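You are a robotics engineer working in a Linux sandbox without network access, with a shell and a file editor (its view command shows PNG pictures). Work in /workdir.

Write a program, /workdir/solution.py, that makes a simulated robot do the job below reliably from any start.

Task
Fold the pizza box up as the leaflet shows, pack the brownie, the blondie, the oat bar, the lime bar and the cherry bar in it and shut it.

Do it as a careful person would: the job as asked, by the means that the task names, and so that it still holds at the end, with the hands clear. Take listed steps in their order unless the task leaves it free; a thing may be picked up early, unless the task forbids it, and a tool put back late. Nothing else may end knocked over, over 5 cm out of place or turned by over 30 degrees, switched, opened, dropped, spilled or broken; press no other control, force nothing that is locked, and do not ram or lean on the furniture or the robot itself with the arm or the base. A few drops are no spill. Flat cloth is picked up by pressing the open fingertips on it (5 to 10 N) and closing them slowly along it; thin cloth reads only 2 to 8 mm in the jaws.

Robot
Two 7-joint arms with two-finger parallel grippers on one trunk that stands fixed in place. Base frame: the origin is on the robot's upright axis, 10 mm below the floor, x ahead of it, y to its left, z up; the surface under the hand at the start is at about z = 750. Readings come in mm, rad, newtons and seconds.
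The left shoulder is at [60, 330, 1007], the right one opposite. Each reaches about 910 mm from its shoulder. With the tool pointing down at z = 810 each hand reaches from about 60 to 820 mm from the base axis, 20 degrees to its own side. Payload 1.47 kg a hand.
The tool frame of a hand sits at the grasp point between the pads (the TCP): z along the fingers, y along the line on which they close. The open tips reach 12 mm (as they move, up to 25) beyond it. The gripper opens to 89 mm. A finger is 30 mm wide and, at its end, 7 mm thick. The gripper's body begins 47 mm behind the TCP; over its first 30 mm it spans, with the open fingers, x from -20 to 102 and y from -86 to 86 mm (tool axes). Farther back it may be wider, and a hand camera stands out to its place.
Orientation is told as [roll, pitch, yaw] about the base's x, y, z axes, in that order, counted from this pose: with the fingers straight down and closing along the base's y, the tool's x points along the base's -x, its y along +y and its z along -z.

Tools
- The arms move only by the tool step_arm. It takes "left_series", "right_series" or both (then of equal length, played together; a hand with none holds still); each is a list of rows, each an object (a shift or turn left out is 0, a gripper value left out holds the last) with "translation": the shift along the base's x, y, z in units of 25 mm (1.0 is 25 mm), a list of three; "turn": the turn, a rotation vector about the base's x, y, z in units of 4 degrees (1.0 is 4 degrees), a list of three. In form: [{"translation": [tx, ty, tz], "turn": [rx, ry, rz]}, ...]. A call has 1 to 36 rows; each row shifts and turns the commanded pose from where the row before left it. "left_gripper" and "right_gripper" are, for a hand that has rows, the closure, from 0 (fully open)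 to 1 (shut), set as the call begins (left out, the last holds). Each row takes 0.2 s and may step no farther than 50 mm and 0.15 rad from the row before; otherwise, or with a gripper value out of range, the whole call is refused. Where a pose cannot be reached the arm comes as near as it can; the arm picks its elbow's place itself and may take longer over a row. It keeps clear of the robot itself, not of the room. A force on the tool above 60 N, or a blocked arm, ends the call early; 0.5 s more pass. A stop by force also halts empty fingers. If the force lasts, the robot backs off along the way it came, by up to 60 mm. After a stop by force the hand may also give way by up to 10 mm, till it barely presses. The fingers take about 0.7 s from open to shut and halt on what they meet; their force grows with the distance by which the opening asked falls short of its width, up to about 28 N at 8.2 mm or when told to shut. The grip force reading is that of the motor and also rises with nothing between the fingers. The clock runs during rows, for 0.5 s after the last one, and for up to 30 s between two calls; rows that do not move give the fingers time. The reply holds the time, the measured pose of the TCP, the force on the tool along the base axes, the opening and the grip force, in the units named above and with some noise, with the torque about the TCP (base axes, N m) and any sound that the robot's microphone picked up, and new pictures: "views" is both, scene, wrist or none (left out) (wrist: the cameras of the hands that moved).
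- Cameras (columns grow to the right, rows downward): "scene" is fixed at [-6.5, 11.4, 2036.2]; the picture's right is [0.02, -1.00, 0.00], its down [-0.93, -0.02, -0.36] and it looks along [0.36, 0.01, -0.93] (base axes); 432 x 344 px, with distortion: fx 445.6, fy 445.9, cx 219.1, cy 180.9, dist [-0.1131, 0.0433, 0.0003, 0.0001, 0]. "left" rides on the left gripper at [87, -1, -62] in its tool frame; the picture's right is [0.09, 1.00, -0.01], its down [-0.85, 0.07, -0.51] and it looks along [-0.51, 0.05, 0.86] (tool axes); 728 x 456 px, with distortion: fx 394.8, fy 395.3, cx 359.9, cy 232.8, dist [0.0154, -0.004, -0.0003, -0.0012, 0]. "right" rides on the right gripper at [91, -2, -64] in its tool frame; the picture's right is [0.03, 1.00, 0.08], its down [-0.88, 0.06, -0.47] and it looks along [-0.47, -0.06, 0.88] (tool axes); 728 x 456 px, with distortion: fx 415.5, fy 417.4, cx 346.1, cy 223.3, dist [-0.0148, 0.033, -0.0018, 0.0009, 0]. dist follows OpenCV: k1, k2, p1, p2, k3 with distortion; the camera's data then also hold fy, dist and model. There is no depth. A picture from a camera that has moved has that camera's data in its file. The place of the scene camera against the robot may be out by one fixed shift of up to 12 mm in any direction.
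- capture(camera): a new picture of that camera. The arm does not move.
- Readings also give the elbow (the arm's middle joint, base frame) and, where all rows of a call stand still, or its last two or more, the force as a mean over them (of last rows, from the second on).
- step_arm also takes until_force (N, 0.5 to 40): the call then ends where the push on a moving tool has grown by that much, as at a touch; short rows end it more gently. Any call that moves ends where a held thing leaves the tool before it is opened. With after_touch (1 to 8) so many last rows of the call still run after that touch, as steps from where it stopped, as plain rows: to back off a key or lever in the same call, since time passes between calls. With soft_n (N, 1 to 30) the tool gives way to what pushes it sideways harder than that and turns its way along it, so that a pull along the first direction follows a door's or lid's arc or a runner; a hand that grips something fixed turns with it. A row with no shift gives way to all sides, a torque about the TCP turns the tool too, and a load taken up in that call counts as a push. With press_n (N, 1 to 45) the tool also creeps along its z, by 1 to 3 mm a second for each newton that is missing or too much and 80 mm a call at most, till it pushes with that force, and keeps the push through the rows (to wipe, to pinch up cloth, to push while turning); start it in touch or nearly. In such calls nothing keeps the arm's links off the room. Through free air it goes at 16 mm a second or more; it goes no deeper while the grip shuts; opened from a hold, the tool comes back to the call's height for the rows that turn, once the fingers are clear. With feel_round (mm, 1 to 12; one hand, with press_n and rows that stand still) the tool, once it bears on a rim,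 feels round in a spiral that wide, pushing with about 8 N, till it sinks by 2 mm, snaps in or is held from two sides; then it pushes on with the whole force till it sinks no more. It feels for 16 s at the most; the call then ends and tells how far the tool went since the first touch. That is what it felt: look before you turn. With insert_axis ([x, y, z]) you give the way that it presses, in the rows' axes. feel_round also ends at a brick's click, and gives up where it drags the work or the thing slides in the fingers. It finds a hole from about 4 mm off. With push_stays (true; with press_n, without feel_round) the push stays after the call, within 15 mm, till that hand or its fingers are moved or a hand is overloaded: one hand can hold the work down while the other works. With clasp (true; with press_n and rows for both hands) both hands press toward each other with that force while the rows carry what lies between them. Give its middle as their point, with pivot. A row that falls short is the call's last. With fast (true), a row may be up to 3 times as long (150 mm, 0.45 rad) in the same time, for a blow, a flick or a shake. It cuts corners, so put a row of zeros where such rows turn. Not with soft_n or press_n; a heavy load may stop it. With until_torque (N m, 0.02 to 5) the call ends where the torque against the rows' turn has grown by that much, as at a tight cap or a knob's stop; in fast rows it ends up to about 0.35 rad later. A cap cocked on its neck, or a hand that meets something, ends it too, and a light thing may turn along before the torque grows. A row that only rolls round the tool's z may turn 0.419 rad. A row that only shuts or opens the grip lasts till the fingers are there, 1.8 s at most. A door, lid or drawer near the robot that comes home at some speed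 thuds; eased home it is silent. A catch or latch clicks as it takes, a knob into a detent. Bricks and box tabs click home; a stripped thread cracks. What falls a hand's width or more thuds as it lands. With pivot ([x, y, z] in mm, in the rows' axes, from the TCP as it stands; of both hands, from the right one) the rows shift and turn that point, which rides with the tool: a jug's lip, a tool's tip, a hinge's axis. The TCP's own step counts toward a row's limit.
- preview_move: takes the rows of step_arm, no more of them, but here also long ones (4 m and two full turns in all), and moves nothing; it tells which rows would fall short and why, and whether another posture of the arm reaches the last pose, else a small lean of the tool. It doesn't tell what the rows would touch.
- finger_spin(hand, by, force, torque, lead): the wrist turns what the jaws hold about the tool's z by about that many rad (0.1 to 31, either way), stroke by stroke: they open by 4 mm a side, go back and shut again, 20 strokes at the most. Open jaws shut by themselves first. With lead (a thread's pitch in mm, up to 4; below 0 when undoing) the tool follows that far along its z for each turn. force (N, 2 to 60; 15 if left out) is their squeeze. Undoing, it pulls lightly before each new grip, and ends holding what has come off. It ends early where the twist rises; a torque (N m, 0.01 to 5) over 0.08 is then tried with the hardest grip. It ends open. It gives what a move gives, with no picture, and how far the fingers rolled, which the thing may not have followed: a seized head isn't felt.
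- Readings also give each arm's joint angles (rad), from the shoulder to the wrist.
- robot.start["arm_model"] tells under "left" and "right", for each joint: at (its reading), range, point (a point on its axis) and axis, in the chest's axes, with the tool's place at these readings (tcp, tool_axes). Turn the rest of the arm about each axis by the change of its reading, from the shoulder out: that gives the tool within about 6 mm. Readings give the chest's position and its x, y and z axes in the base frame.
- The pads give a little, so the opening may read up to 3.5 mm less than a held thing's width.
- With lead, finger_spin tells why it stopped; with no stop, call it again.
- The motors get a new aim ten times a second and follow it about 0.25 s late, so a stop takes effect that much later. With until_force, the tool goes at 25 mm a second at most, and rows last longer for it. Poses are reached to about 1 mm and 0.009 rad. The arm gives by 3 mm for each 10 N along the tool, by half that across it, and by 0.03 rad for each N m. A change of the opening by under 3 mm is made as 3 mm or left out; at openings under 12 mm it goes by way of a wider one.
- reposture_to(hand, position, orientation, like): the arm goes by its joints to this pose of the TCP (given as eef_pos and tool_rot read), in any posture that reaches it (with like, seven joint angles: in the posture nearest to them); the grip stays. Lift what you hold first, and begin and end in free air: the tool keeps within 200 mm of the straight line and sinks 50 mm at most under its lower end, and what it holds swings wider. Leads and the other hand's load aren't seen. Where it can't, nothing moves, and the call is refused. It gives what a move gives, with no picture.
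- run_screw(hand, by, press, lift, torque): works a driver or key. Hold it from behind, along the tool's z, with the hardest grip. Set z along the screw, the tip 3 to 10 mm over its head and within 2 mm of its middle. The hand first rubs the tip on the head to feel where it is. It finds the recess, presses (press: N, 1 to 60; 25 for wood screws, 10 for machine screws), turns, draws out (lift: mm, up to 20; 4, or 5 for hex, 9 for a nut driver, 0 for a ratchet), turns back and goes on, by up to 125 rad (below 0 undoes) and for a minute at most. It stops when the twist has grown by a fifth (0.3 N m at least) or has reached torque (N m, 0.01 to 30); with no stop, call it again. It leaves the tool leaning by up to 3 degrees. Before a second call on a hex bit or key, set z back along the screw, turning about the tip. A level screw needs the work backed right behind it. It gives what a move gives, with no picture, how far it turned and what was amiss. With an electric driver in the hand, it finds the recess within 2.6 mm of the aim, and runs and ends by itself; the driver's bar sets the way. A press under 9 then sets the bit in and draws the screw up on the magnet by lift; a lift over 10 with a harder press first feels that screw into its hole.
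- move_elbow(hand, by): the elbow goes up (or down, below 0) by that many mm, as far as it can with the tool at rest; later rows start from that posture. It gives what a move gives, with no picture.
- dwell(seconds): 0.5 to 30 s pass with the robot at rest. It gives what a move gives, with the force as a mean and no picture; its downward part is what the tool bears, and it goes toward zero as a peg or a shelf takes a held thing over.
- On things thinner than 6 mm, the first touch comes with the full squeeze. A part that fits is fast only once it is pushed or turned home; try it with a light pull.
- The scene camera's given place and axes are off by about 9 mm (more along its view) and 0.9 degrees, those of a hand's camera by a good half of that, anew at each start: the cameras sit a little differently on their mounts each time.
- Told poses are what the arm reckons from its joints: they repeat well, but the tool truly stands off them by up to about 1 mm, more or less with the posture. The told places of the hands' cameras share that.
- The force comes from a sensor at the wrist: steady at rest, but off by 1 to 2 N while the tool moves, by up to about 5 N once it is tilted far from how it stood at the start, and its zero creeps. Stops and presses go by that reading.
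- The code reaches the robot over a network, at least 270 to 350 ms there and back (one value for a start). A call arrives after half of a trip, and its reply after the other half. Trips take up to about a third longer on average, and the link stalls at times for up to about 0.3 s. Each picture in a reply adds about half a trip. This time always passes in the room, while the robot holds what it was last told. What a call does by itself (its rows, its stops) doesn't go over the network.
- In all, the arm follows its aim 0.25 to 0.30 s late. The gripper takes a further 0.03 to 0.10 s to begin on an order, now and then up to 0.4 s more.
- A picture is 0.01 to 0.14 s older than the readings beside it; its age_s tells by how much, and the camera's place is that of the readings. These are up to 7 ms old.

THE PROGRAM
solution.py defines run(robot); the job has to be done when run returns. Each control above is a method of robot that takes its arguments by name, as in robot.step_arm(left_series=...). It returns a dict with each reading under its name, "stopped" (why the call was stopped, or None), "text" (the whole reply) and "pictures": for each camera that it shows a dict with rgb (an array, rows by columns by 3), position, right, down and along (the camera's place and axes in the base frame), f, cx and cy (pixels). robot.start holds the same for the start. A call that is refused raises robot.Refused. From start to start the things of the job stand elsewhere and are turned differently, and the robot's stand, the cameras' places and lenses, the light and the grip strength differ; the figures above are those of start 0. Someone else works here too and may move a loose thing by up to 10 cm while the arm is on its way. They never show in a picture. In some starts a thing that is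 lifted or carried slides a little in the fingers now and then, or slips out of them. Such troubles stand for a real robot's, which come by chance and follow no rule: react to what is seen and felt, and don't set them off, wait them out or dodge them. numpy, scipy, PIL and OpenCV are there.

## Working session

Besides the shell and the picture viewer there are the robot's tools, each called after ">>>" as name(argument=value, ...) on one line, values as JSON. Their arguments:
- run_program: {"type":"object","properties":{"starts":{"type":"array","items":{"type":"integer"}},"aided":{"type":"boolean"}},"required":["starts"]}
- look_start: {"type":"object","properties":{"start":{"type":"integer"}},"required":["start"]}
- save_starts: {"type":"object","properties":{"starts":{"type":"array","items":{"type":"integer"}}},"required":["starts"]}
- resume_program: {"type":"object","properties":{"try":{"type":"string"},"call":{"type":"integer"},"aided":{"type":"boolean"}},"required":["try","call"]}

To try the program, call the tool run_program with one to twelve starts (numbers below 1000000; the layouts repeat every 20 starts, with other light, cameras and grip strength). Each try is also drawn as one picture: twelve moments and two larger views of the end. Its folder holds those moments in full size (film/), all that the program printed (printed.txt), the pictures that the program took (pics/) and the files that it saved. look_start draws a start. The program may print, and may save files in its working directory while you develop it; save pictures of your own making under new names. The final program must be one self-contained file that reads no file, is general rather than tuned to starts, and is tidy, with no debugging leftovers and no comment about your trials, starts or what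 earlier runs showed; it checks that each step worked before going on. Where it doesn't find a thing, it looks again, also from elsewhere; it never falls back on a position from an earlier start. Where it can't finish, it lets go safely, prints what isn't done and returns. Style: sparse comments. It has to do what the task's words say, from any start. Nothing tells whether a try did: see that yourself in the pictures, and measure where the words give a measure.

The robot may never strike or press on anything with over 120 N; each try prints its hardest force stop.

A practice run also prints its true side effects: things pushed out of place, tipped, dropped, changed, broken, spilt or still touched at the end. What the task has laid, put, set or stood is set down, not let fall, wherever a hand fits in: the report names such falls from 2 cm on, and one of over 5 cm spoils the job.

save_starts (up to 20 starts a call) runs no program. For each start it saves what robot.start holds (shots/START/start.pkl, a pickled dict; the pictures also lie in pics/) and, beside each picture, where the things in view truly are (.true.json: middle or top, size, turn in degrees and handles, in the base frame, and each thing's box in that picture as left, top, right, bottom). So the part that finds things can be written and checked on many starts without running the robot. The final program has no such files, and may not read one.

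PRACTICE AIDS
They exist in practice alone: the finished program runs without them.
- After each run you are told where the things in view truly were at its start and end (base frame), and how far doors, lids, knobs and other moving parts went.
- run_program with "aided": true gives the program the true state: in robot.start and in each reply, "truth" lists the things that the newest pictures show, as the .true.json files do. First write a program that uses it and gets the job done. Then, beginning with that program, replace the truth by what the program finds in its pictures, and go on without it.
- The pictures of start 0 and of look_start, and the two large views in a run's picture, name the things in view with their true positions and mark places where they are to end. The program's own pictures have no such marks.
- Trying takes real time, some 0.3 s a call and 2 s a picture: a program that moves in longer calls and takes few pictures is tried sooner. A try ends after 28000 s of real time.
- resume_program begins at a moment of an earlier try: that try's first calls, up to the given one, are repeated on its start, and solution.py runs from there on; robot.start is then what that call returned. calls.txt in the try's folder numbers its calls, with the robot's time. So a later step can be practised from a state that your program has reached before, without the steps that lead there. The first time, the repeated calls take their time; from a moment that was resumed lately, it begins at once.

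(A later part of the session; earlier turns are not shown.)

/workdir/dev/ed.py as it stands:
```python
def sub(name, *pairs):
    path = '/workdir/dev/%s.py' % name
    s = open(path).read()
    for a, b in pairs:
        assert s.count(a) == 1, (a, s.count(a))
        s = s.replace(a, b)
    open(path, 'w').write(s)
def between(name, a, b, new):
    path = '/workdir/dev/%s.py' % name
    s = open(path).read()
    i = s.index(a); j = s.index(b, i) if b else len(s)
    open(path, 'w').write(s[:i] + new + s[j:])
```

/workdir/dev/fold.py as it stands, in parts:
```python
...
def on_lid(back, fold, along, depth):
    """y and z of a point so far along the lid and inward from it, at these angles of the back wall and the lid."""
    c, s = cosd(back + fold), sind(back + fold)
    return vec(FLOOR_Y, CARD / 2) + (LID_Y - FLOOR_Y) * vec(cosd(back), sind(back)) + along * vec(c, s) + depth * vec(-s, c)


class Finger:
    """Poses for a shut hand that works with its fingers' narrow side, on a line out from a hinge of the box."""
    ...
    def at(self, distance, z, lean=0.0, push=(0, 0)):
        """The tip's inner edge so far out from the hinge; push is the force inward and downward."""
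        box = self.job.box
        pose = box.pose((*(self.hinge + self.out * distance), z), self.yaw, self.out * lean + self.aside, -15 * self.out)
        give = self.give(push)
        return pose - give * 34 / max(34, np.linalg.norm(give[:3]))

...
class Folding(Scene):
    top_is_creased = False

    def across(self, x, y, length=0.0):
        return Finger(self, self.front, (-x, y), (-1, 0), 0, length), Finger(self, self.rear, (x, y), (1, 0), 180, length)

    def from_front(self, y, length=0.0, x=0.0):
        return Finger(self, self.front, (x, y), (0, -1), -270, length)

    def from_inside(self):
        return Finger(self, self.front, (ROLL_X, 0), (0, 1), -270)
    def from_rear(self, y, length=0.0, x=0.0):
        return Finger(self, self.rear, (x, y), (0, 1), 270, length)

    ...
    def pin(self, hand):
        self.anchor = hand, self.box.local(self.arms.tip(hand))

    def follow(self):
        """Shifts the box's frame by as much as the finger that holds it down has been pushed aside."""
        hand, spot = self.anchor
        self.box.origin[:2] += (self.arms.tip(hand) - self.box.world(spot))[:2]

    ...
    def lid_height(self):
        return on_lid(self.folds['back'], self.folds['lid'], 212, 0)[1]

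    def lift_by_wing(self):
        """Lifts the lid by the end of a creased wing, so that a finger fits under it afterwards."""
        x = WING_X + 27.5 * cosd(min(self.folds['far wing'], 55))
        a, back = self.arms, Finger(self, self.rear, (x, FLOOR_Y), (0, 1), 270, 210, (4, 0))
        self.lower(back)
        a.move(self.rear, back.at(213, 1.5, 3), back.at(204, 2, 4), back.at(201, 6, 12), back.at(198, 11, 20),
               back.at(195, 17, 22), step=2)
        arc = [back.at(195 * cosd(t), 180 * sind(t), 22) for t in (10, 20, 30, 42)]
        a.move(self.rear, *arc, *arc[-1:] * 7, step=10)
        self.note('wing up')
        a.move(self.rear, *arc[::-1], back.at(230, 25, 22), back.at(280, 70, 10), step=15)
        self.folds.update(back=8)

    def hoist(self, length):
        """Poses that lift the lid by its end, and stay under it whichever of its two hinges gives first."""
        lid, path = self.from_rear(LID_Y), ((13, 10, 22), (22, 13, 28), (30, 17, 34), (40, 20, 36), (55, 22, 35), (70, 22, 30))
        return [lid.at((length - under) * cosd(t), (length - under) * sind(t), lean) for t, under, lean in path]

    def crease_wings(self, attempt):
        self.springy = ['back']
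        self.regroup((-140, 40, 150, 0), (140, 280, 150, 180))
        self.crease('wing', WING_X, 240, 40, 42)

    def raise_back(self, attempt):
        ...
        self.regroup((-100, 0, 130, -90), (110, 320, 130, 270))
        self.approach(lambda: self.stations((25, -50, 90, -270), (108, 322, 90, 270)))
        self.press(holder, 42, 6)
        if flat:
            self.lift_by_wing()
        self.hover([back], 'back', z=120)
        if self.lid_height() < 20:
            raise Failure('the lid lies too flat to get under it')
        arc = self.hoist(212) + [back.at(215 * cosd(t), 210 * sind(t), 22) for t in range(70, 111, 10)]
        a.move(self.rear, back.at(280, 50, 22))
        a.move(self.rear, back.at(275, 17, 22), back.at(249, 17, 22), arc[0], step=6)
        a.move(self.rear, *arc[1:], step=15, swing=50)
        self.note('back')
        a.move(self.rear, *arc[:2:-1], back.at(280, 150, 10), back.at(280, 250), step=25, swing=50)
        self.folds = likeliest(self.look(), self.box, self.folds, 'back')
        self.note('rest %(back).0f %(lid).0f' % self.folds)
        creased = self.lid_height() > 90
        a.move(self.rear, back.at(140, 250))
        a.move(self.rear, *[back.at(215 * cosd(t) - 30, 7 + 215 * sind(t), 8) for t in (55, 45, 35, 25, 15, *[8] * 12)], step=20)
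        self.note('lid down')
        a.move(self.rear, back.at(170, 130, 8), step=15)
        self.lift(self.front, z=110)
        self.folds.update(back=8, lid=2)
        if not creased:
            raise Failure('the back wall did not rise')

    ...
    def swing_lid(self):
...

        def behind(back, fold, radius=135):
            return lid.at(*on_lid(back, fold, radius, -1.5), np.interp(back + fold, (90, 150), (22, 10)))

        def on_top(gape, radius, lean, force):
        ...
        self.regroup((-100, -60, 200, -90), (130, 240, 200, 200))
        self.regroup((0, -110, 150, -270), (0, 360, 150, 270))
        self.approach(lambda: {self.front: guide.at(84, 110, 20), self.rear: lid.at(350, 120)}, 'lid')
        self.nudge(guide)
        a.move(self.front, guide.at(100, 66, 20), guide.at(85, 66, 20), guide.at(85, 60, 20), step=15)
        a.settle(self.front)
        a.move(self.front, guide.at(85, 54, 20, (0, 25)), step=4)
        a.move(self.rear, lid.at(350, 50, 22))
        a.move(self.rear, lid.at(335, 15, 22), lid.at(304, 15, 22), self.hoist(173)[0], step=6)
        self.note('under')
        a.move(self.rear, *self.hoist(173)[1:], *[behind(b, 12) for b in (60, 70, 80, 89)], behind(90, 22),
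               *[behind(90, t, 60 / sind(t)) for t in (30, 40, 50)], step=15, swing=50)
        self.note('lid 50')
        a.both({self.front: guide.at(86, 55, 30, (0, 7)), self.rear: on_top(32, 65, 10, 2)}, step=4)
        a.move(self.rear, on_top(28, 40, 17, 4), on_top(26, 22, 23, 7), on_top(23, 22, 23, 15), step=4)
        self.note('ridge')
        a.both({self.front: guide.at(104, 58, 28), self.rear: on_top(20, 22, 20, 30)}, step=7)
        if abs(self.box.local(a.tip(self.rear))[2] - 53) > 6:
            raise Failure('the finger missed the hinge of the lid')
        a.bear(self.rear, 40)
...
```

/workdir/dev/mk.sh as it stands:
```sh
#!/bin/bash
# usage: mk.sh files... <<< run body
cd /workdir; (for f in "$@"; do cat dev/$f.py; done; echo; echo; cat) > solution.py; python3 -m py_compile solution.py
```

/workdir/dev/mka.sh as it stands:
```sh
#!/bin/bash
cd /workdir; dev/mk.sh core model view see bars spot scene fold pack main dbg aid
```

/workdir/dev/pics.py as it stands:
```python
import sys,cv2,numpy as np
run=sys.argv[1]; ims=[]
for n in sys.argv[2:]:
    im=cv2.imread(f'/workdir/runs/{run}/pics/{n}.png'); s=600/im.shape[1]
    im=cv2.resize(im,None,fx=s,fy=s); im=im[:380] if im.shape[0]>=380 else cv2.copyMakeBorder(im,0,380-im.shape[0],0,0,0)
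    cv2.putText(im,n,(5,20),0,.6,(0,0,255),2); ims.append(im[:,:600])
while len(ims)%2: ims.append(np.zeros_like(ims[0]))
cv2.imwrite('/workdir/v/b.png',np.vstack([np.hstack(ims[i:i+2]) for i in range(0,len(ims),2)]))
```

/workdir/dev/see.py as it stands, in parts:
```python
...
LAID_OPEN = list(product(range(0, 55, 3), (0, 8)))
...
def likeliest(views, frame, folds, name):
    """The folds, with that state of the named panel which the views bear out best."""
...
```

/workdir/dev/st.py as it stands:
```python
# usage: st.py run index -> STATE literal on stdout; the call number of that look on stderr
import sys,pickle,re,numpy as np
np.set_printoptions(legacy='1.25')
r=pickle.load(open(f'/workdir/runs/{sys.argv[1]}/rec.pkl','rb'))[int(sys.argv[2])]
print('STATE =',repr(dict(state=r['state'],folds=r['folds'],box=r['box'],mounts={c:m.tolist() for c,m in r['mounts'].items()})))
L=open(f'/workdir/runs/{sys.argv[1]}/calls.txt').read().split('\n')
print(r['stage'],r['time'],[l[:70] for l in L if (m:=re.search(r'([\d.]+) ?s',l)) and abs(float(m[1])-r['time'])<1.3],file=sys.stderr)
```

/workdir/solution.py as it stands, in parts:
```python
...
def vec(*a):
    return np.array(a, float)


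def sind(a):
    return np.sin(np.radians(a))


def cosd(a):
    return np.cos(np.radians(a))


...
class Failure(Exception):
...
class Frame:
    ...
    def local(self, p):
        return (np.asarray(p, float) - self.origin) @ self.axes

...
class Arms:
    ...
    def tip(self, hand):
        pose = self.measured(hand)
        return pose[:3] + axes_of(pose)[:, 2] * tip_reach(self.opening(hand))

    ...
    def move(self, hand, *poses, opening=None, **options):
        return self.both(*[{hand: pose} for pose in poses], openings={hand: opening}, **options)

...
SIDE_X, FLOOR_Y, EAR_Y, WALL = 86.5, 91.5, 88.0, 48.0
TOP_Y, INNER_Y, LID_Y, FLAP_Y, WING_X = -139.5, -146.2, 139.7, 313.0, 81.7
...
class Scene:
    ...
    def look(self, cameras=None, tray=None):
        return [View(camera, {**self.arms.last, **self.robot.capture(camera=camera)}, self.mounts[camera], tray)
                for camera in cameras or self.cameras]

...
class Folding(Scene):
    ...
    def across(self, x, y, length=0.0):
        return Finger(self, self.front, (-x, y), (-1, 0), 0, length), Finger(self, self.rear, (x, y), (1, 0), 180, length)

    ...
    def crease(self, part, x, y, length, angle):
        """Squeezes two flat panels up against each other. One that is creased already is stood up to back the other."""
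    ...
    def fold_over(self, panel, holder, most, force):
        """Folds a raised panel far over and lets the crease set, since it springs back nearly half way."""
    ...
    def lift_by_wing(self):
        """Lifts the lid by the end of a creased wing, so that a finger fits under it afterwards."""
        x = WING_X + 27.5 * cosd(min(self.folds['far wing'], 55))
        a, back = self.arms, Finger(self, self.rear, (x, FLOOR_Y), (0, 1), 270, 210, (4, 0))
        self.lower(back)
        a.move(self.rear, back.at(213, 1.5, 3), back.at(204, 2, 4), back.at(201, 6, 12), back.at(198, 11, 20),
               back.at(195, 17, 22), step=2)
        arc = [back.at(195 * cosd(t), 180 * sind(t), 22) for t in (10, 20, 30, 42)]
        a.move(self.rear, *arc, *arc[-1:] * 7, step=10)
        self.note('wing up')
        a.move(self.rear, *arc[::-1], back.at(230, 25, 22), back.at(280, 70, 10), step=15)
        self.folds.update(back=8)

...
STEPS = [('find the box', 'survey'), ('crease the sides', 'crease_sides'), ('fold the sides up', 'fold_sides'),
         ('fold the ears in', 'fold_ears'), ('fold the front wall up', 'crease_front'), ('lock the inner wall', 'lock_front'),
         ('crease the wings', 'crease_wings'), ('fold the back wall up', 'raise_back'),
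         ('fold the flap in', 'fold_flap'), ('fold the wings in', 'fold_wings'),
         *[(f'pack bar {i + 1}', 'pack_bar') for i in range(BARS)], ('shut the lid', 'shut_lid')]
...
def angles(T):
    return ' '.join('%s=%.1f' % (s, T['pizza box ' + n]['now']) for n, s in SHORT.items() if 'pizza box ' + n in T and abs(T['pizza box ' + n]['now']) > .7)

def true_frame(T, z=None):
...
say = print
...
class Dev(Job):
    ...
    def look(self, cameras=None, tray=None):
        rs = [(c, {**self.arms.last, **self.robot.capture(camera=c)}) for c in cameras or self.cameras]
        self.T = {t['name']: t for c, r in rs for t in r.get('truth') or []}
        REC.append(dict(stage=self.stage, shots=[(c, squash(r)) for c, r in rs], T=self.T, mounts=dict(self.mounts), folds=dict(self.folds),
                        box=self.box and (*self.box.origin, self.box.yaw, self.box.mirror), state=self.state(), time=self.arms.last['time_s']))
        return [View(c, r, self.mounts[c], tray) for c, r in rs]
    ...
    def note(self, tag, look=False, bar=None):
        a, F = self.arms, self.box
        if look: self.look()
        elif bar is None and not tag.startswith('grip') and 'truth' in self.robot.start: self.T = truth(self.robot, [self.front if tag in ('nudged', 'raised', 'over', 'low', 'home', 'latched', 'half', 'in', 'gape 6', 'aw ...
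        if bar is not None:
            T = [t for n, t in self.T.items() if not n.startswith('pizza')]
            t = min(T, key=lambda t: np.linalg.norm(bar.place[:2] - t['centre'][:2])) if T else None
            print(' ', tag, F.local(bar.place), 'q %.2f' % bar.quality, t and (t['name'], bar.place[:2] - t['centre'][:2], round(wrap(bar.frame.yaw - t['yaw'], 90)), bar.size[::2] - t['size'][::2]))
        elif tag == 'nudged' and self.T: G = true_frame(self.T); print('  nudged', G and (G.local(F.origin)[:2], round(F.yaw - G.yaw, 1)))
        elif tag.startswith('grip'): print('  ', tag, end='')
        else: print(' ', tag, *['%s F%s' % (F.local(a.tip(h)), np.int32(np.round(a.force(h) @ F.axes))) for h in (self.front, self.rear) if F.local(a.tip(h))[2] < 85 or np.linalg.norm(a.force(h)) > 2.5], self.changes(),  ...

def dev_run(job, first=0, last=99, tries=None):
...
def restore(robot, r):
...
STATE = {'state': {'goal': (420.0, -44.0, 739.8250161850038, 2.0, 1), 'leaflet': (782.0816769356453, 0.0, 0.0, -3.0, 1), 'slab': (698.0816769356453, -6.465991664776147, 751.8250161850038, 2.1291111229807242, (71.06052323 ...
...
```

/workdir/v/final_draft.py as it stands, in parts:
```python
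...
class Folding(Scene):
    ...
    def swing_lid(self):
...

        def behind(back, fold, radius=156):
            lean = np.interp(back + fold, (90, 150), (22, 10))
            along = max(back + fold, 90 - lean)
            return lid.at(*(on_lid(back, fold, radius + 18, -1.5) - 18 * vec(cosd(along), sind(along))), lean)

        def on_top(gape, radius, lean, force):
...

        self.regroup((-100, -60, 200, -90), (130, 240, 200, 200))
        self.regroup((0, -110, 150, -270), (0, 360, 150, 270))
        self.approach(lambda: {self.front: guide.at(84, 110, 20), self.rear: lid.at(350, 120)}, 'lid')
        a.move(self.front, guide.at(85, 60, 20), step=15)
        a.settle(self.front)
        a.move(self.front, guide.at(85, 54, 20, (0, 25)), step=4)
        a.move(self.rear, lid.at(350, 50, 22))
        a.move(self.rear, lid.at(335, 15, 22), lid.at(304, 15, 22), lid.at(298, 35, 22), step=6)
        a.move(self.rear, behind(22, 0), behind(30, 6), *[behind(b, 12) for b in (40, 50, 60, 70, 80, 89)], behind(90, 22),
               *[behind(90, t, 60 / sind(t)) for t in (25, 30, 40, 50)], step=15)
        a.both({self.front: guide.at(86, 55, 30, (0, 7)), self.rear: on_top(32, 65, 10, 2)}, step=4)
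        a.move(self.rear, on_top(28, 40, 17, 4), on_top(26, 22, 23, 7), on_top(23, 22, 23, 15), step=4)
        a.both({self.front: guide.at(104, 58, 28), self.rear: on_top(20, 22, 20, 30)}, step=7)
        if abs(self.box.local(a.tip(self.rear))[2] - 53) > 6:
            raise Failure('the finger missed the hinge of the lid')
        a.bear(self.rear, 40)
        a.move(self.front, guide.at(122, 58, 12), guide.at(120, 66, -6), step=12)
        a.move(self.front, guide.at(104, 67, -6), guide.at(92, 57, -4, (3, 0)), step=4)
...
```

```bash
cd /workdir; grep -n "^STATES" -A10 dev/see.py; python3 dev/pics.py 120_start104 $(ls runs/120_start104/pics/*.png | sed 's/.*\///;s/.png//' | tail -8 | head -3)
```

```text
7:STATES = {
8-    'front': (('front', 'top', 'inner'), [(0, 0, 0), *product((0, 15, 30, 45), (3, 40), (20, 65)), (90, 75, 105), (90, 90, 90)]),
9-    **{f'{at} side': ((f'{at} side', f'{at} front ear', f'{at} back ear'), [*product(range(0, 81, 10), [0], [0]), (93, -43, -43)])
10-       for at in ('near', 'far')},
11-    'back': (('back', 'lid'), LAID_OPEN),
12-    'lid': (('back', 'lid'), [*LAID_OPEN, *product((42, 56, 72, 88), range(16, 95, 6))])}
13-
14-
15-def from_above(views, z, measure):
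16-    """The mean over the views of measure(colours), taken on the table's cells at height z."""
17-    points, total, count = lifted(TABLE, z), 0.0, 0
```

View /workdir/v/b.png

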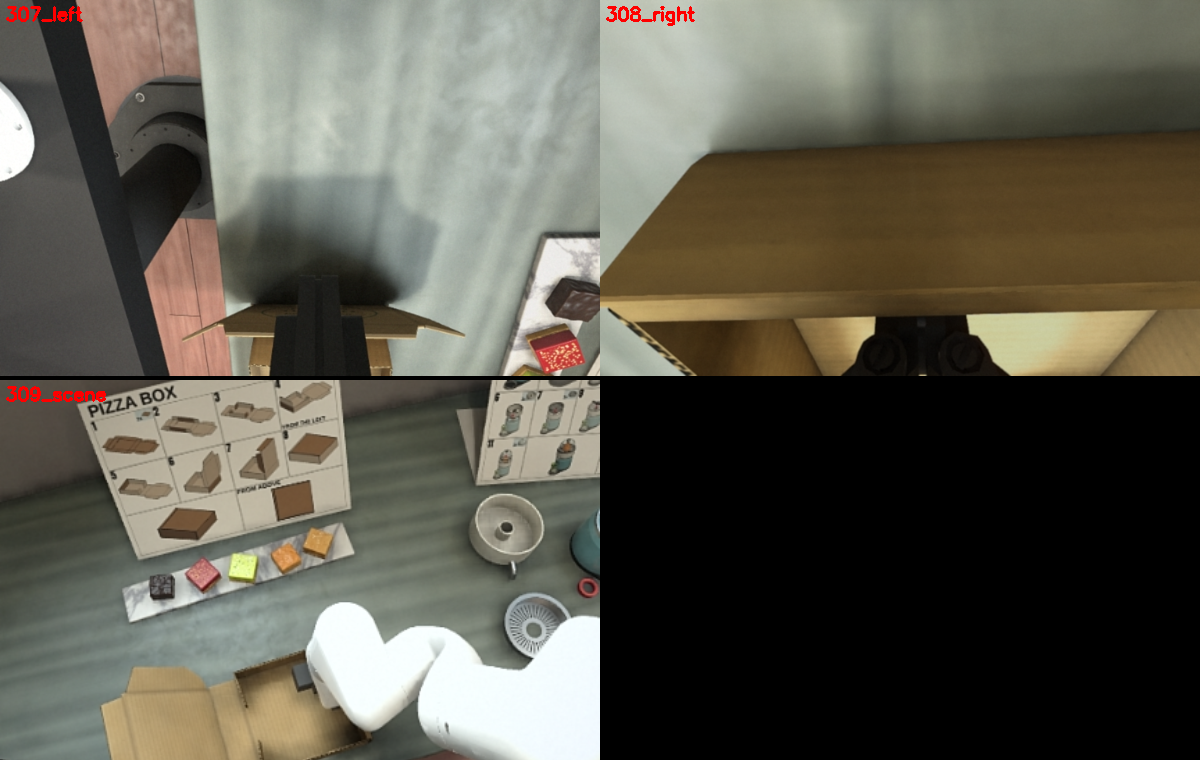

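```bash
cd /workdir && grep -n "^LAID_OPEN" dev/see.py && cp dev/fold.py dev/old_fold9.py && python3 - <<'E'
import sys; sys.path.insert(0,'dev')
from ed import *
sub('see', ("    'back': (('back', 'lid'), LAID_OPEN),\n", "    'back': (('back', 'lid'), LAID_OPEN),\n    'sprung back': (('back', 'lid'), [*product(range(0, 61, 6), (2, 8, 20, 32, 44, 60))]),\n"))
sub('fold',
 ("    top_is_creased = False\n", "    top_is_creased = lid_is_creased = False\n"),
 ('''        arc = [back.at(195 * cosd(t), 180 * sind(t), 22) for t in (10, 20, 30, 42)]
''', '''        arc = self.hoist(back, 10, 20, 30, 40)
'''),
 ('''    def hoist(self, length):
        """Poses that lift the lid by its end, and stay under it whichever of its two hinges gives first."""
        lid, path = self.from_rear(LID_Y), ((13, 10, 22), (22, 13, 28), (30, 17, 34), (40, 20, 36), (55, 22, 35), (70, 22, 30))
        return [lid.at((length - under) * cosd(t), (length - under) * sind(t), lean) for t, under, lean in path]
''', '''    def hoist(self, back, *angles):
        """Poses that lift the lid from where the finger has met it; a tighter arc would bend the lid's own hinge."""
        reach = self.box.local(self.arms.tip(back.hand))[1] - FLOOR_Y - 14
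        self.note('reach %.1f' % reach)
        return [back.at(*(reach - t * t / 450) * vec(cosd(t), sind(t)), 22) for t in angles]

    def hoist_by_hinge(self, back):
        """Poses that lift a creased lid and then push just above its hinge, so that the back wall has to follow."""
        lid, lift = self.from_rear(LID_Y), ((202, 13), (199, 22), (195, 32), (191, 48), (190, 63), (36, 63))
        return ([lid.at(r * cosd(t), r * sind(t), min(9 + t, 30)) for r, t in lift]
                + [back.at(72 * cosd(t), 72 * sind(t), 36 - t / 4) for t in (40, 55, 70, *[85] * 8)])
'''),
 ('''        arc = self.hoist(212) + [back.at(215 * cosd(t), 210 * sind(t), 22) for t in range(70, 111, 10)]
        a.move(self.rear, back.at(280, 50, 22))
        a.move(self.rear, back.at(275, 17, 22), back.at(249, 17, 22), arc[0], step=6)
        a.move(self.rear, *arc[1:], step=15, swing=50)
''', '''        a.move(self.rear, back.at(280, 50, 22))
        a.move(self.rear, back.at(275, 17, 22), back.at(249, 17, 22), step=6)
        arc = self.hoist_by_hinge(back) if self.lid_is_creased else self.hoist(back, 8, 13, *range(20, 111, 10))
        a.move(self.rear, *arc[:2], step=6)
        a.move(self.rear, *arc[2:], step=15, swing=50)
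'''),
 ("*arc[:2:-1], back.at(280, 150, 10)", "*arc[:3:-1], back.at(280, 150, 10)"),
 ("likeliest(self.look(), self.box, self.folds, 'back')", "likeliest(self.look(), self.box, self.folds, 'sprung back')"),
 ("        creased = self.lid_height() > 90\n", "        risen = self.folds['back'] > 15 and self.lid_height() > 140\n"),
 ('''        if not creased:
            raise Failure('the back wall did not rise')''', '''        if not risen:
            self.lid_is_creased = True
            raise Failure('the back wall did not rise')'''),
 ('''        def behind(back, fold, radius=135):
            return lid.at(*on_lid(back, fold, radius, -1.5), np.interp(back + fold, (90, 150), (22, 10)))
''', '''        def behind(back, fold, radius=156):
            lean = np.interp(back + fold, (90, 150), (22, 10))
            along = max(back + fold, 90 - lean)
            return lid.at(*(on_lid(back, fold, radius + 18, -1.5) - 18 * vec(cosd(along), sind(along))), lean)
'''),
 ("lid.at(304, 15, 22), self.hoist(173)[0], step=6)", "lid.at(304, 15, 22), lid.at(298, 35, 22), step=6)"),
 ('''        a.move(self.rear, *self.hoist(173)[1:], *[behind(b, 12) for b in (60, 70, 80, 89)], behind(90, 22),
               *[behind(90, t, 60 / sind(t)) for t in (30, 40, 50)], step=15, swing=50)''',
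  '''        a.move(self.rear, behind(22, 0), behind(30, 6), *[behind(b, 12) for b in (40, 50, 60, 70, 80, 89)], behind(90, 22),
               *[behind(90, t, 60 / sind(t)) for t in (25, 30, 40, 50)], step=15, swing=50)'''),
)
E
cat > dev/at_back.txt <<'E'
class After(Dev):
    first = True
    def regroup(self, *a):
        if not self.first: super().regroup(*a)
    def press(self, *a):
        super().press(*a) if not self.first else self.pin(self.front)
    def lift_by_wing(self):
        if not self.first or WING: self.first = False; super().lift_by_wing()
        self.folds.update(back=8); self.first = False
    def approach(self, *a):
        if not self.first: return super().approach(*a)
    def make_room(self):
        if not self.first: super().make_room()

def run(robot):
    j = restore(robot, STATE); j.__class__ = After; a = j.arms
    z = j.box.origin[2]
    j.look(); j.box = true_frame(j.T, z); j.box.origin += j.box.axes[:, 1] * DY
    j.folds.update({'near side': 92, 'far side': 92, 'front': 90, 'top': 90, 'inner': 90, 'near wing': 22, 'far wing': 12,
                    'near back ear': 95, 'far back ear': 95, 'near front ear': 90, 'far front ear': 90})
    j.springy = ['back']
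    j.note('start', True)
    del STEPS[10:15]
    dev_run(j, 7, LAST, 3)
E
(python3 dev/st.py 114_start104 12; echo "WING, DY, LAST = False, 0, 10"; cat dev/at_back.txt) | dev/mka.sh; python3 -c "import ast;ast.parse(open('solution.py').read())"
```

```text
6:LAID_OPEN = list(product(range(0, 55, 3), (0, 8)))crease_front 335.5 ['146 335.5 s step_arm', '147 335.8 s capture', '148 336.3 s capture', '149 336.7 s capture']
```

>>> resume_program(try="113_start104", call=246, aided=true)

```text
start 104: the program ran to its end; ended at 784 s after 117 calls; force stops 2, the hardest at 70 N; side effects: none; picture: runs/121_start104/film.png
truly, at the start (base frame, mm): pizza box middle [467.0, -139.0, 741.0], turned 6.0 degrees; brownie middle [702.0, 136.0, 762.0], turned -11.0 degrees; pizza box inside top [467.0, -137.0, 742.0], turned 6.0 degrees; blondie middle [706.0, -161.0, 762.0], turned -38.0 degrees; oat bar middle [693.0, -96.0, 762.0], turned 16.0 degrees; lime bar middle [695.0, -16.0, 762.0], turned 156.0 degrees; cherry bar middle [703.0, 58.0, 762.0], turned 120.0 degrees; pizza box left front ear middle [370.0, -267.0, 741.0], turned to -0.0 degrees (shut 90.0, open 0.0); pizza box front wall middle [480.0, -254.0, 741.0], turned to -0.0 degrees (shut 90.0, open 0.0); pizza box left side middle [357.0, -150.0, 741.0], turned to 0.0 degrees (shut 90.0, open 0.0); pizza box wall top middle [482.0, -281.0, 741.0], turned to -0.0 degrees (shut 90.0, open 0.0); pizza box inner wall middle [485.0, -308.0, 741.0], turned to 0.0 degrees (shut 90.0, open 0.0); pizza box left lid wing middle [343.0, 79.0, 741.0], turned to 0.0 degrees (shut 90.0, open 0.0); pizza box lid middle [443.0, 86.0, 741.0], turned to 0.0 degrees (shut 90.0, open 0.0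); pizza box lid flap middle [432.0, 192.0, 741.0], turned to 0.0 degrees (shut 90.0, open 0.0); pizza box right front ear middle [590.0, -244.0, 741.0], turned to -0.0 degrees (shut 90.0, open 0.0)
truly, at the end (base frame, mm): pizza box middle [421.0, -61.0, 741.0], turned 2.0 degrees; brownie middle [702.0, 136.0, 762.0], turned -11.0 degrees; pizza box inside top [421.0, -60.0, 742.0], turned 2.0 degrees; blondie middle [706.0, -161.0, 762.0], turned -38.0 degrees; oat bar middle [693.0, -96.0, 762.0], turned 16.0 degrees; lime bar middle [695.0, -16.0, 762.0], turned 156.0 degrees; cherry bar middle [703.0, 58.0, 762.0], turned 120.0 degrees; pizza box wall top middle [423.0, -150.0, 789.0], turned to 92.3 degrees (shut 90.0, open 0.0); pizza box lid flap middle [411.0, 267.0, 779.0], turned to 1.7 degrees (shut 90.0, open 0.0); pizza box inner wall middle [423.0, -146.0, 765.0], turned to 86.8 degrees (shut 90.0, open 0.0); pizza box right side middle [507.0, -59.0, 765.0], turned to 91.4 degrees (shut 90.0, open 0.0); pizza box lid middle [414.0, 163.0, 758.0], turned to 11.2 degrees (shut 90.0, open 0.0); pizza box left lid wing middle [315.0, 162.0, 766.0], turned to 24.0 degrees (shut 90.0, open 0.0); pizza box right lid wing middle [514.0, 168.0, 763.0], turned to 14.1 degrees (shut 90.0, open 0.0); pizza box left side middle [335.0, -64.0, 765.0], turned to 90.9 degrees (shut 90.0, open 0.0); pizza box right back ear middle [477.0, 27.0, 764.0], turned to 93.2 degrees (shut 90.0, open 0.0)
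truly, parts that move: pizza box left front ear turns from 90 (shut) to 0 (open) degrees: -0 at the start, -0 to 89.6 on the way, 89.6 at the end; pizza box front wall turns from 90 (shut) to 0 (open) degrees: -0 at the start, -0 to 89.5 on the way, 89.4 at the end; pizza box left side turns from 90 (shut) to 0 (open) degrees: 0 at the start, 0 to 91.1 on the way, 90.9 at the end; pizza box wall top turns from 90 (shut) to 0 (open) degrees: -0 at the start, -0 to 94 on the way, 92.3 at the end; pizza box inner wall turns from 90 (shut) to 0 (open) degrees: 0 at the start, 0 to 86.8 on the way, 86.8 at the end; pizza box left lid wing turns from 90 (shut) to 0 (open) degrees: 0 at the start, 0 to 24.1 on the way, 24 at the end; pizza box lid turns from 90 (shut) to 0 (open) degrees: 0 at the start, 0 to 50.4 on the way, 11.2 at the end; pizza box lid flap turns from 90 (shut) to 0 (open) degrees: 0 at the start, 0 to 4.3 on the way, 1.7 at the end
FAILED raise_back 0 Failure('the back wall did not rise')
FAILED raise_back 1 Failure('stopped in row 23 (left hand): the force on the tool passed its limit at 70 N (the readings are from 
FAILED raise_back 2 Failure('stopped in row 17 (left hand): the force on the tool passed its limit at 60 N (the readings are from 
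GAVE UP
```

```bash
cd /workdir && cat runs/121_start104/log.txt | cut -c1-260 | sed 's/  */ /g'
```

```text
 start [ 24.3 -44.9 3.2] F[-2 0 43] Ls=91 Rs=91 Lbe=99 Rbe=94 fw=89 wt=94 iw=85 
raise_back 
 L2 t=559 ok 0.84 moved 2.1 err [-0.1 2. ] 0.0 b:3 l:5
 reach 249.3 [ 24.4 -46.9 3.2] F[-2 0 42] [ 0.3 354.8 11.8] F[0 0 0] lid=10 
 back [ 24.5 -46.9 3.2] F[-2 0 42] Lfe=90 Rfe=90 
 rest 6 8 [ 24.5 -46.9 3.2] F[-2 0 42] 
 lid down [ 24.6 -46.9 3.2] F[-2 0 42] [ -0.2 290.3 34.5] F[0 0 1] Lw=24 Rw=14 
FAILED Failure('the back wall did not rise') [] []
 failed lid=14 
raise_back 1
 L5 t=624 ok 0.84 moved 2.6 err [-0.4 -0.2] -0.3 b:1 l:13
 L6 t=646 ok 0.79 moved 4.4 err [1.1 2. ] 0.2 
 L7 t=657 ok 0.85 moved 1.9 err [0.1 2. ] -0.0 b:1 l:13
FAILED Failure('stopped in row 23 (left hand): the force on the tool passed its limit at 70 N (the readings are from after the stop); the commanded pose is n [('raise_back', 1327), ('move', 139)] []
 failed [ 26.5 -44.4 5.6] F[-3 2 8] [ 14.4 178.5 56.8] F[ 2 -2 -2] lid=44 fl=4 
raise_back 2
 L9 t=701 ok 0.94 moved 25.1 err [0.3 0.3] -0.0 wt=92 iw=87 fl=1 b:1 l:7
 L10 t=718 ok 0.87 moved 1.2 err [0.7 0.7] 0.1 lid=8
 L11 t=730 ok 0.80 moved 1.8 err [1.2 0.4] 0.2 
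 L12 t=745 ok 0.76 moved 2.2 err [1. 2.3] 0.0 
 L13 t=755 ok 0.85 moved 1.8 err [0.1 1.9] -0.1 b:2 l:6
FAILED Failure('stopped in row 17 (left hand): the force on the tool passed its limit at 60 N (the readings are from after the stop); the commanded pose is n [('raise_back', 1327), ('move', 139)] []
 failed [ 26.3 -47.8 3.8] F[-1 0 4] lid=50 
```

```bash
cd /workdir && python3 - <<'E'
import sys; sys.path.insert(0,'dev')
from ed import *
between('fold', "    def hoist_by_hinge(self, back):", "    def crease_wings(self, attempt):", "")
sub('fold',
 ("    top_is_creased = lid_is_creased = False\n", "    top_is_creased = False\n"),
 ("self.hoist_by_hinge(back) if self.lid_is_creased else ", ""),
 ("            self.lid_is_creased = True\n", ""))
sub('aid', ("not tag.startswith('grip') and", "not tag.startswith(('grip', 'reach')) and"))
E
grep -n "def hoist" -A12 dev/fold.py
cat > dev/at_wing.txt <<'E'
class Old(Dev):
    def hoist(self, back, *angles):
        super().hoist(back, *angles)
        return [back.at(195 * cosd(t), 180 * sind(t), 22) for t in (10, 20, 30, 42)]

def run(robot):
    j = restore(robot, STATE); a = j.arms
    if OLD: j.__class__ = Old
    z = j.box.origin[2]
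    j.look(); j.box = true_frame(j.T, z); j.box.origin += j.box.axes[:, 1] * DY
    j.folds.update({'far wing': 12})
    j.note('start', True)
    j.lift_by_wing()
    a.move(j.rear, j.from_rear(FLOOR_Y).at(150, 200))
    j.note('free', True)
    say(angles(j.T))
E
(python3 dev/st.py 114_start104 12; echo "OLD, DY = True, 0"; cat dev/at_wing.txt) | dev/mka.sh; python3 -c "import ast;ast.parse(open('solution.py').read())"
```

```text
402:    def hoist(self, back, *angles):
403-        """Poses that lift the lid from where the finger has met it; a tighter arc would bend the lid's own hinge."""
404-        reach = self.box.local(self.arms.tip(back.hand))[1] - FLOOR_Y - 14
405-        self.note('reach %.1f' % reach)
406-        return [back.at(*(reach - t * t / 450) * vec(cosd(t), sind(t)), 22) for t in angles]
407-
408-    def crease_wings(self, attempt):
409-        self.springy = ['back']
410-        self.regroup((-140, 40, 150, 0), (140, 280, 150, 180))
411-        self.crease('wing', WING_X, 240, 40, 42)
412-
413-    def raise_back(self, attempt):
414-        """Stands the back wall up, which creases it, and lays the lid open again."""crease_front 335.5 ['146 335.5 s step_arm', '147 335.8 s capture', '148 336.3 s capture', '149 336.7 s capture']
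```

>>> resume_program(try="113_start104", call=240, aided=true)

```text
start 104: the program ran to its end; ended at 560 s after 16 calls; force stops 0; side effects: bake box is still touched; picture: runs/122_start104/film.png
truly, at the start (base frame, mm): pizza box middle [467.0, -139.0, 741.0], turned 6.0 degrees; brownie middle [702.0, 136.0, 762.0], turned -11.0 degrees; pizza box inside top [467.0, -137.0, 742.0], turned 6.0 degrees; blondie middle [706.0, -161.0, 762.0], turned -38.0 degrees; oat bar middle [693.0, -96.0, 762.0], turned 16.0 degrees; lime bar middle [695.0, -16.0, 762.0], turned 156.0 degrees; cherry bar middle [703.0, 58.0, 762.0], turned 120.0 degrees; pizza box left front ear middle [370.0, -267.0, 741.0], turned to -0.0 degrees (shut 90.0, open 0.0); pizza box front wall middle [480.0, -254.0, 741.0], turned to -0.0 degrees (shut 90.0, open 0.0); pizza box left side middle [357.0, -150.0, 741.0], turned to 0.0 degrees (shut 90.0, open 0.0); pizza box wall top middle [482.0, -281.0, 741.0], turned to -0.0 degrees (shut 90.0, open 0.0); pizza box inner wall middle [485.0, -308.0, 741.0], turned to 0.0 degrees (shut 90.0, open 0.0); pizza box left lid wing middle [343.0, 79.0, 741.0], turned to 0.0 degrees (shut 90.0, open 0.0); pizza box lid middle [443.0, 86.0, 741.0], turned to 0.0 degrees (shut 90.0, open 0.0); pizza box lid flap middle [432.0, 192.0, 741.0], turned to 0.0 degrees (shut 90.0, open 0.0); pizza box right front ear middle [590.0, -244.0, 741.0], turned to -0.0 degrees (shut 90.0, open 0.0)
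truly, at the end (base frame, mm): pizza box middle [420.0, -45.0, 741.0], turned 2.0 degrees; brownie middle [702.0, 136.0, 762.0], turned -11.0 degrees; pizza box inside top [420.0, -43.0, 742.0], turned 2.0 degrees; blondie middle [706.0, -161.0, 762.0], turned -38.0 degrees; oat bar middle [693.0, -96.0, 762.0], turned 16.0 degrees; lime bar middle [695.0, -16.0, 762.0], turned 156.0 degrees; cherry bar middle [703.0, 58.0, 762.0], turned 120.0 degrees; pizza box inner wall middle [423.0, -129.0, 765.0], turned to 85.2 degrees (shut 90.0, open 0.0); pizza box front wall middle [423.0, -136.0, 765.0], turned to 89.4 degrees (shut 90.0, open 0.0); pizza box wall top middle [423.0, -133.0, 789.0], turned to 94.0 degrees (shut 90.0, open 0.0); pizza box right side middle [506.0, -42.0, 765.0], turned to 91.4 degrees (shut 90.0, open 0.0); pizza box left side middle [334.0, -47.0, 765.0], turned to 91.1 degrees (shut 90.0, open 0.0); pizza box right back ear middle [477.0, 44.0, 764.0], turned to 93.6 degrees (shut 90.0, open 0.0); pizza box left back ear middle [359.0, 38.0, 764.0], turned to 98.6 degrees (shut 90.0, open 0.0); pizza box back wall middle [417.0, 71.0, 744.0], turned to 7.8 degrees (shut 90.0, open 0.0); pizza box lid flap middle [410.0, 284.0, 779.0], turned to 0.1 degrees (shut 90.0, open 0.0)
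truly, parts that move: pizza box left front ear turns from 90 (shut) to 0 (open) degrees: -0 at the start, -0 to -0 on the way, -0 at the end; pizza box front wall turns from 90 (shut) to 0 (open) degrees: -0 at the start, -0 to 89.4 on the way, 89.4 at the end; pizza box left side turns from 90 (shut) to 0 (open) degrees: 0 at the start, 0 to 91.1 on the way, 91.1 at the end; pizza box wall top turns from 90 (shut) to 0 (open) degrees: -0 at the start, -0 to 94 on the way, 94 at the end; pizza box inner wall turns from 90 (shut) to 0 (open) degrees: 0 at the start, 0 to 85.2 on the way, 85.2 at the end; pizza box left lid wing turns from 90 (shut) to 0 (open) degrees: 0 at the start, 0 to 0 on the way, 0 at the end; pizza box lid turns from 90 (shut) to 0 (open) degrees: 0 at the start, 0 to 15.4 on the way, 15.4 at the end; pizza box lid flap turns from 90 (shut) to 0 (open) degrees: 0 at the start, 0 to 0.1 on the way, 0.1 at the end
Ls=91.1 Rs=91.4 Lbe=98.6 Rbe=93.6 fw=89.4 wt=94.0 iw=85.2 bw=7.8
```

```bash
cd /workdir && cat runs/122_start104/log.txt | cut -c1-200 | sed 's/  */ /g'; cat > dev/at_under.txt <<'E'
def run(robot):
    j = restore(robot, STATE); a = j.arms
    z = j.box.origin[2]
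    j.look(['left']); j.look(['scene']); j.box = true_frame(j.T, z)
    j.note('start')
    back = Finger(j, j.rear, (j.box.local(a.tip(j.rear))[0], FLOOR_Y), (0, 1), 270, 210, (4, 0))
    arc = j.hoist(back, 10, 20, 30, 40)
    a.move(j.rear, *arc, *arc[-1:] * 7, step=10)
    j.note('wing up')
    a.move(j.rear, *arc[::-1], back.at(230, 25, 22), back.at(280, 70, 10), step=15)
    a.move(j.rear, j.from_rear(FLOOR_Y).at(150, 200))
    j.note('free', True)
E
(python3 dev/st.py 114_start104 12; cat dev/at_under.txt) | dev/mka.sh
```

```text
 start [ 24.4 -44.9 3.2] F[-2 0 42] Ls=91 Rs=91 Lbe=99 Rbe=94 fw=89 wt=94 iw=85 Rw=10 
 reach 201.8 [ 24.4 -45. 3.2] F[-2 0 42] [111.5 307.3 12.6] F[ 2 10 1] 
 wing up [ 24.4 -45.1 3.2] F[-2 0 42] lid=15 Rw=16 
 free [ 24.5 -45.1 3.2] F[-2 0 43] bw=8 crease_front 335.5 ['146 335.5 s step_arm', '147 335.8 s capture', '148 336.3 s capture', '149 336.7 s capture']
```

>>> resume_program(try="113_start104", call=243, aided=true)

```text
start 104: the program ran to its end; ended at 559 s after 10 calls; force stops 0; side effects: bake box is still touched; picture: runs/123_start104/film.png
truly, at the start (base frame, mm): pizza box middle [467.0, -139.0, 741.0], turned 6.0 degrees; brownie middle [702.0, 136.0, 762.0], turned -11.0 degrees; pizza box inside top [467.0, -137.0, 742.0], turned 6.0 degrees; blondie middle [706.0, -161.0, 762.0], turned -38.0 degrees; oat bar middle [693.0, -96.0, 762.0], turned 16.0 degrees; lime bar middle [695.0, -16.0, 762.0], turned 156.0 degrees; cherry bar middle [703.0, 58.0, 762.0], turned 120.0 degrees; pizza box left front ear middle [370.0, -267.0, 741.0], turned to -0.0 degrees (shut 90.0, open 0.0); pizza box front wall middle [480.0, -254.0, 741.0], turned to -0.0 degrees (shut 90.0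, open 0.0); pizza box left side middle [357.0, -150.0, 741.0], turned to 0.0 degrees (shut 90.0, open 0.0); pizza box wall top middle [482.0, -281.0, 741.0], turned to -0.0 degrees (shut 90.0, open 0.0); pizza box inner wall middle [485.0, -308.0, 741.0], turned to 0.0 degrees (shut 90.0, open 0.0); pizza box left lid wing middle [343.0, 79.0, 741.0], turned to 0.0 degrees (shut 90.0, open 0.0); pizza box lid middle [443.0, 86.0, 741.0], turned to 0.0 degrees (shut 90.0, open 0.0); pizza box lid flap middle [432.0, 192.0, 741.0], turned to 0.0 degrees (shut 90.0, open 0.0); pizza box right front ear middle [590.0, -244.0, 741.0], turned to -0.0 degrees (shut 90.0, open 0.0)
truly, at the end (base frame, mm): pizza box middle [421.0, -45.0, 741.0], turned 2.0 degrees; brownie middle [702.0, 136.0, 762.0], turned -11.0 degrees; pizza box inside top [421.0, -43.0, 742.0], turned 2.0 degrees; blondie middle [706.0, -161.0, 762.0], turned -38.0 degrees; oat bar middle [693.0, -96.0, 762.0], turned 16.0 degrees; lime bar middle [695.0, -16.0, 762.0], turned 156.0 degrees; cherry bar middle [703.0, 58.0, 762.0], turned 120.0 degrees; pizza box inner wall middle [423.0, -129.0, 765.0], turned to 85.2 degrees (shut 90.0, open 0.0); pizza box front wall middle [423.0, -136.0, 765.0], turned to 89.4 degrees (shut 90.0, open 0.0); pizza box wall top middle [423.0, -133.0, 789.0], turned to 94.0 degrees (shut 90.0, open 0.0); pizza box right side middle [507.0, -42.0, 765.0], turned to 91.4 degrees (shut 90.0, open 0.0); pizza box left side middle [335.0, -47.0, 765.0], turned to 91.1 degrees (shut 90.0, open 0.0); pizza box right back ear middle [477.0, 44.0, 764.0], turned to 93.6 degrees (shut 90.0, open 0.0); pizza box left back ear middle [359.0, 38.0, 764.0], turned to 98.6 degrees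 (shut 90.0, open 0.0); pizza box back wall middle [417.0, 71.0, 741.0], turned to 0.0 degrees (shut 90.0, open 0.0); pizza box lid middle [414.0, 182.0, 741.0], turned to -0.0 degrees (shut 90.0, open 0.0)
truly, parts that move: pizza box left front ear turns from 90 (shut) to 0 (open) degrees: -0 at the start, -0 to 89.6 on the way, 89.6 at the end; pizza box front wall turns from 90 (shut) to 0 (open) degrees: -0 at the start, -0 to 89.4 on the way, 89.4 at the end; pizza box left side turns from 90 (shut) to 0 (open) degrees: 0 at the start, 0 to 91.1 on the way, 91.1 at the end; pizza box wall top turns from 90 (shut) to 0 (open) degrees: -0 at the start, -0 to 94 on the way, 94 at the end; pizza box inner wall turns from 90 (shut) to 0 (open) degrees: 0 at the start, 0 to 85.2 on the way, 85.2 at the end; pizza box left lid wing turns from 90 (shut) to 0 (open) degrees: 0 at the start, 0 to 0 on the way, 0 at the end; pizza box lid turns from 90 (shut) to 0 (open) degrees: 0 at the start, 0 to 4 on the way, -0 at the end; pizza box lid flap turns from 90 (shut) to 0 (open) degrees: 0 at the start, 0 to 0.1 on the way, 0.1 at the end
```

```bash
cd /workdir && cat runs/123_start104/log.txt | cut -c1-200 | sed 's/  */ /g'; grep -n "wing" dev/model.py; grep -n "^[A-Z_, ]* = " dev/model.py | cut -c1-200
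```

```text
 start [ 24.2 -45. 3.2] F[-2 0 42] [110.2 308.7 11.2] F[ 1 10 1] Ls=91 Rs=91 Rbe=94 fw=89 wt=94 iw=85 lid=4 Rw=12 
 reach 203.2 [ 24.2 -45. 3.2] F[-2 0 42] [110.2 308.7 11.2] F[ 1 10 1] 
 wing up [ 24.2 -45.1 3.2] F[-2 0 42] Lfe=90 Lbe=99 Rw=14 
 free [ 24.3 -45.1 3.2] F[-2 1 42] lid=-0 
31:                ('wing', 'lid', (WING_X, 0), (1, 0),
4:CARD = 3.0
5:SIDE_X, FLOOR_Y, EAR_Y, WALL = 86.5, 91.5, 88.0, 48.0
6:TOP_Y, INNER_Y, LID_Y, FLAP_Y, WING_X = -139.5, -146.2, 139.7, 313.0, 81.7
39:PANELS = panels()
```

```bash
cd /workdir && python3 - <<'E'
import sys; sys.path.insert(0,'dev')
from ed import *
sub('fold',
 ("(reach - t * t / 450)", "(reach - t / 8)"),
 ("x = WING_X + 27.5 * cosd", "x = WING_X + 30.5 * cosd"),
 ("arc = self.hoist(back, 10, 20, 30, 40)", "arc = self.hoist(back, 10, 20, 30, 41)"),
 ("""        self.crease('wing', WING_X, 240, 40, 42)
""", """        self.crease('wing', WING_X, 240, 40, 42)
        if self.folds['far wing'] < 30:
            self.fold_over(self.across(WING_X, 240, 40)[1], self.across(32, 240)[0], 58, 0)
            self.folds['far wing'] = 34
"""))
E
cat > dev/from_wings.txt <<'E'
def run(robot):
    j = restore(robot, STATE); a = j.arms
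    z = j.box.origin[2]
    j.look(); j.box = true_frame(j.T, z)
    j.folds.update({'near side': 92, 'far side': 92, 'front': 90, 'top': 90, 'inner': 90, 'near wing': 22, 'far wing': 12,
                    'near back ear': 95, 'far back ear': 95, 'near front ear': 90, 'far front ear': 90})
    del STEPS[10:15]
    dev_run(j, 6, 10, 3)
E
(python3 dev/st.py 114_start104 12; cat dev/from_wings.txt) | dev/mka.sh;  python3 -c "import ast;ast.parse(open('solution.py').read())"
```

```text
crease_front 335.5 ['146 335.5 s step_arm', '147 335.8 s capture', '148 336.3 s capture', '149 336.7 s capture']
```

>>> resume_program(try="113_start104", call=229, aided=true)

```text
start 104: the program ran to its end; ended at 875 s after 171 calls; force stops 0; side effects: none; picture: runs/124_start104/film.png
truly, at the start (base frame, mm): pizza box middle [467.0, -139.0, 741.0], turned 6.0 degrees; brownie middle [702.0, 136.0, 762.0], turned -11.0 degrees; pizza box inside top [467.0, -137.0, 742.0], turned 6.0 degrees; blondie middle [706.0, -161.0, 762.0], turned -38.0 degrees; oat bar middle [693.0, -96.0, 762.0], turned 16.0 degrees; lime bar middle [695.0, -16.0, 762.0], turned 156.0 degrees; cherry bar middle [703.0, 58.0, 762.0], turned 120.0 degrees; pizza box left front ear middle [370.0, -267.0, 741.0], turned to -0.0 degrees (shut 90.0, open 0.0); pizza box front wall middle [480.0, -254.0, 741.0], turned to -0.0 degrees (shut 90.0, open 0.0); pizza box left side middle [357.0, -150.0, 741.0], turned to 0.0 degrees (shut 90.0, open 0.0); pizza box wall top middle [482.0, -281.0, 741.0], turned to -0.0 degrees (shut 90.0, open 0.0); pizza box inner wall middle [485.0, -308.0, 741.0], turned to 0.0 degrees (shut 90.0, open 0.0); pizza box left lid wing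 middle [343.0, 79.0, 741.0], turned to 0.0 degrees (shut 90.0, open 0.0); pizza box lid middle [443.0, 86.0, 741.0], turned to 0.0 degrees (shut 90.0, open 0.0); pizza box lid flap middle [432.0, 192.0, 741.0], turned to 0.0 degrees (shut 90.0, open 0.0); pizza box right front ear middle [590.0, -244.0, 741.0], turned to -0.0 degrees (shut 90.0, open 0.0)
truly, at the end (base frame, mm): pizza box middle [420.0, -37.0, 741.0], turned 2.0 degrees; brownie middle [702.0, 136.0, 762.0], turned -11.0 degrees; pizza box inside top [420.0, -36.0, 742.0], turned 2.0 degrees; blondie middle [706.0, -161.0, 762.0], turned -38.0 degrees; oat bar middle [693.0, -96.0, 762.0], turned 16.0 degrees; lime bar middle [695.0, -16.0, 762.0], turned 156.0 degrees; cherry bar middle [703.0, 58.0, 762.0], turned 120.0 degrees; pizza box wall top middle [423.0, -126.0, 789.0], turned to 93.9 degrees (shut 90.0, open 0.0); pizza box front wall middle [423.0, -129.0, 765.0], turned to 89.4 degrees (shut 90.0, open 0.0); pizza box inner wall middle [423.0, -122.0, 765.0], turned to 85.3 degrees (shut 90.0, open 0.0); pizza box lid flap middle [423.0, -118.0, 763.0], turned to 85.2 degrees (shut 90.0, open 0.0); pizza box lid middle [420.0, -31.0, 785.0], turned to 94.5 degrees (shut 90.0, open 0.0); pizza box right lid wing middle [499.0, -30.0, 767.0], turned to 100.6 degrees (shut 90.0, open 0.0); pizza box right side middle [506.0, -35.0, 765.0], turned to 91.4 degrees (shut 90.0, open 0.0); pizza box left lid wing middle [342.0, -36.0, 767.0], turned to 100.5 degrees (shut 90.0, open 0.0); pizza box left side middle [334.0, -40.0, 765.0], turned to 91.1 degrees (shut 90.0, open 0.0)
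truly, parts that move: pizza box left front ear turns from 90 (shut) to 0 (open) degrees: -0 at the start, -78.9 to 172 on the way, 89.6 at the end; pizza box front wall turns from 90 (shut) to 0 (open) degrees: -0 at the start, -0 to 91.3 on the way, 89.4 at the end; pizza box left side turns from 90 (shut) to 0 (open) degrees: 0 at the start, 0 to 161.4 on the way, 91.1 at the end; pizza box wall top turns from 90 (shut) to 0 (open) degrees: -0 at the start, -0 to 95.1 on the way, 93.9 at the end; pizza box inner wall turns from 90 (shut) to 0 (open) degrees: 0 at the start, 0 to 108.8 on the way, 85.3 at the end; pizza box left lid wing turns from 90 (shut) to 0 (open) degrees: 0 at the start, 0 to 172 on the way, 100.5 at the end; pizza box lid turns from 90 (shut) to 0 (open) degrees: 0 at the start, 0 to 94.5 on the way, 94.5 at the end; pizza box lid flap turns from 90 (shut) to 0 (open) degrees: 0 at the start, 0 to 104.5 on the way, 85.2 at the end
DONE
```

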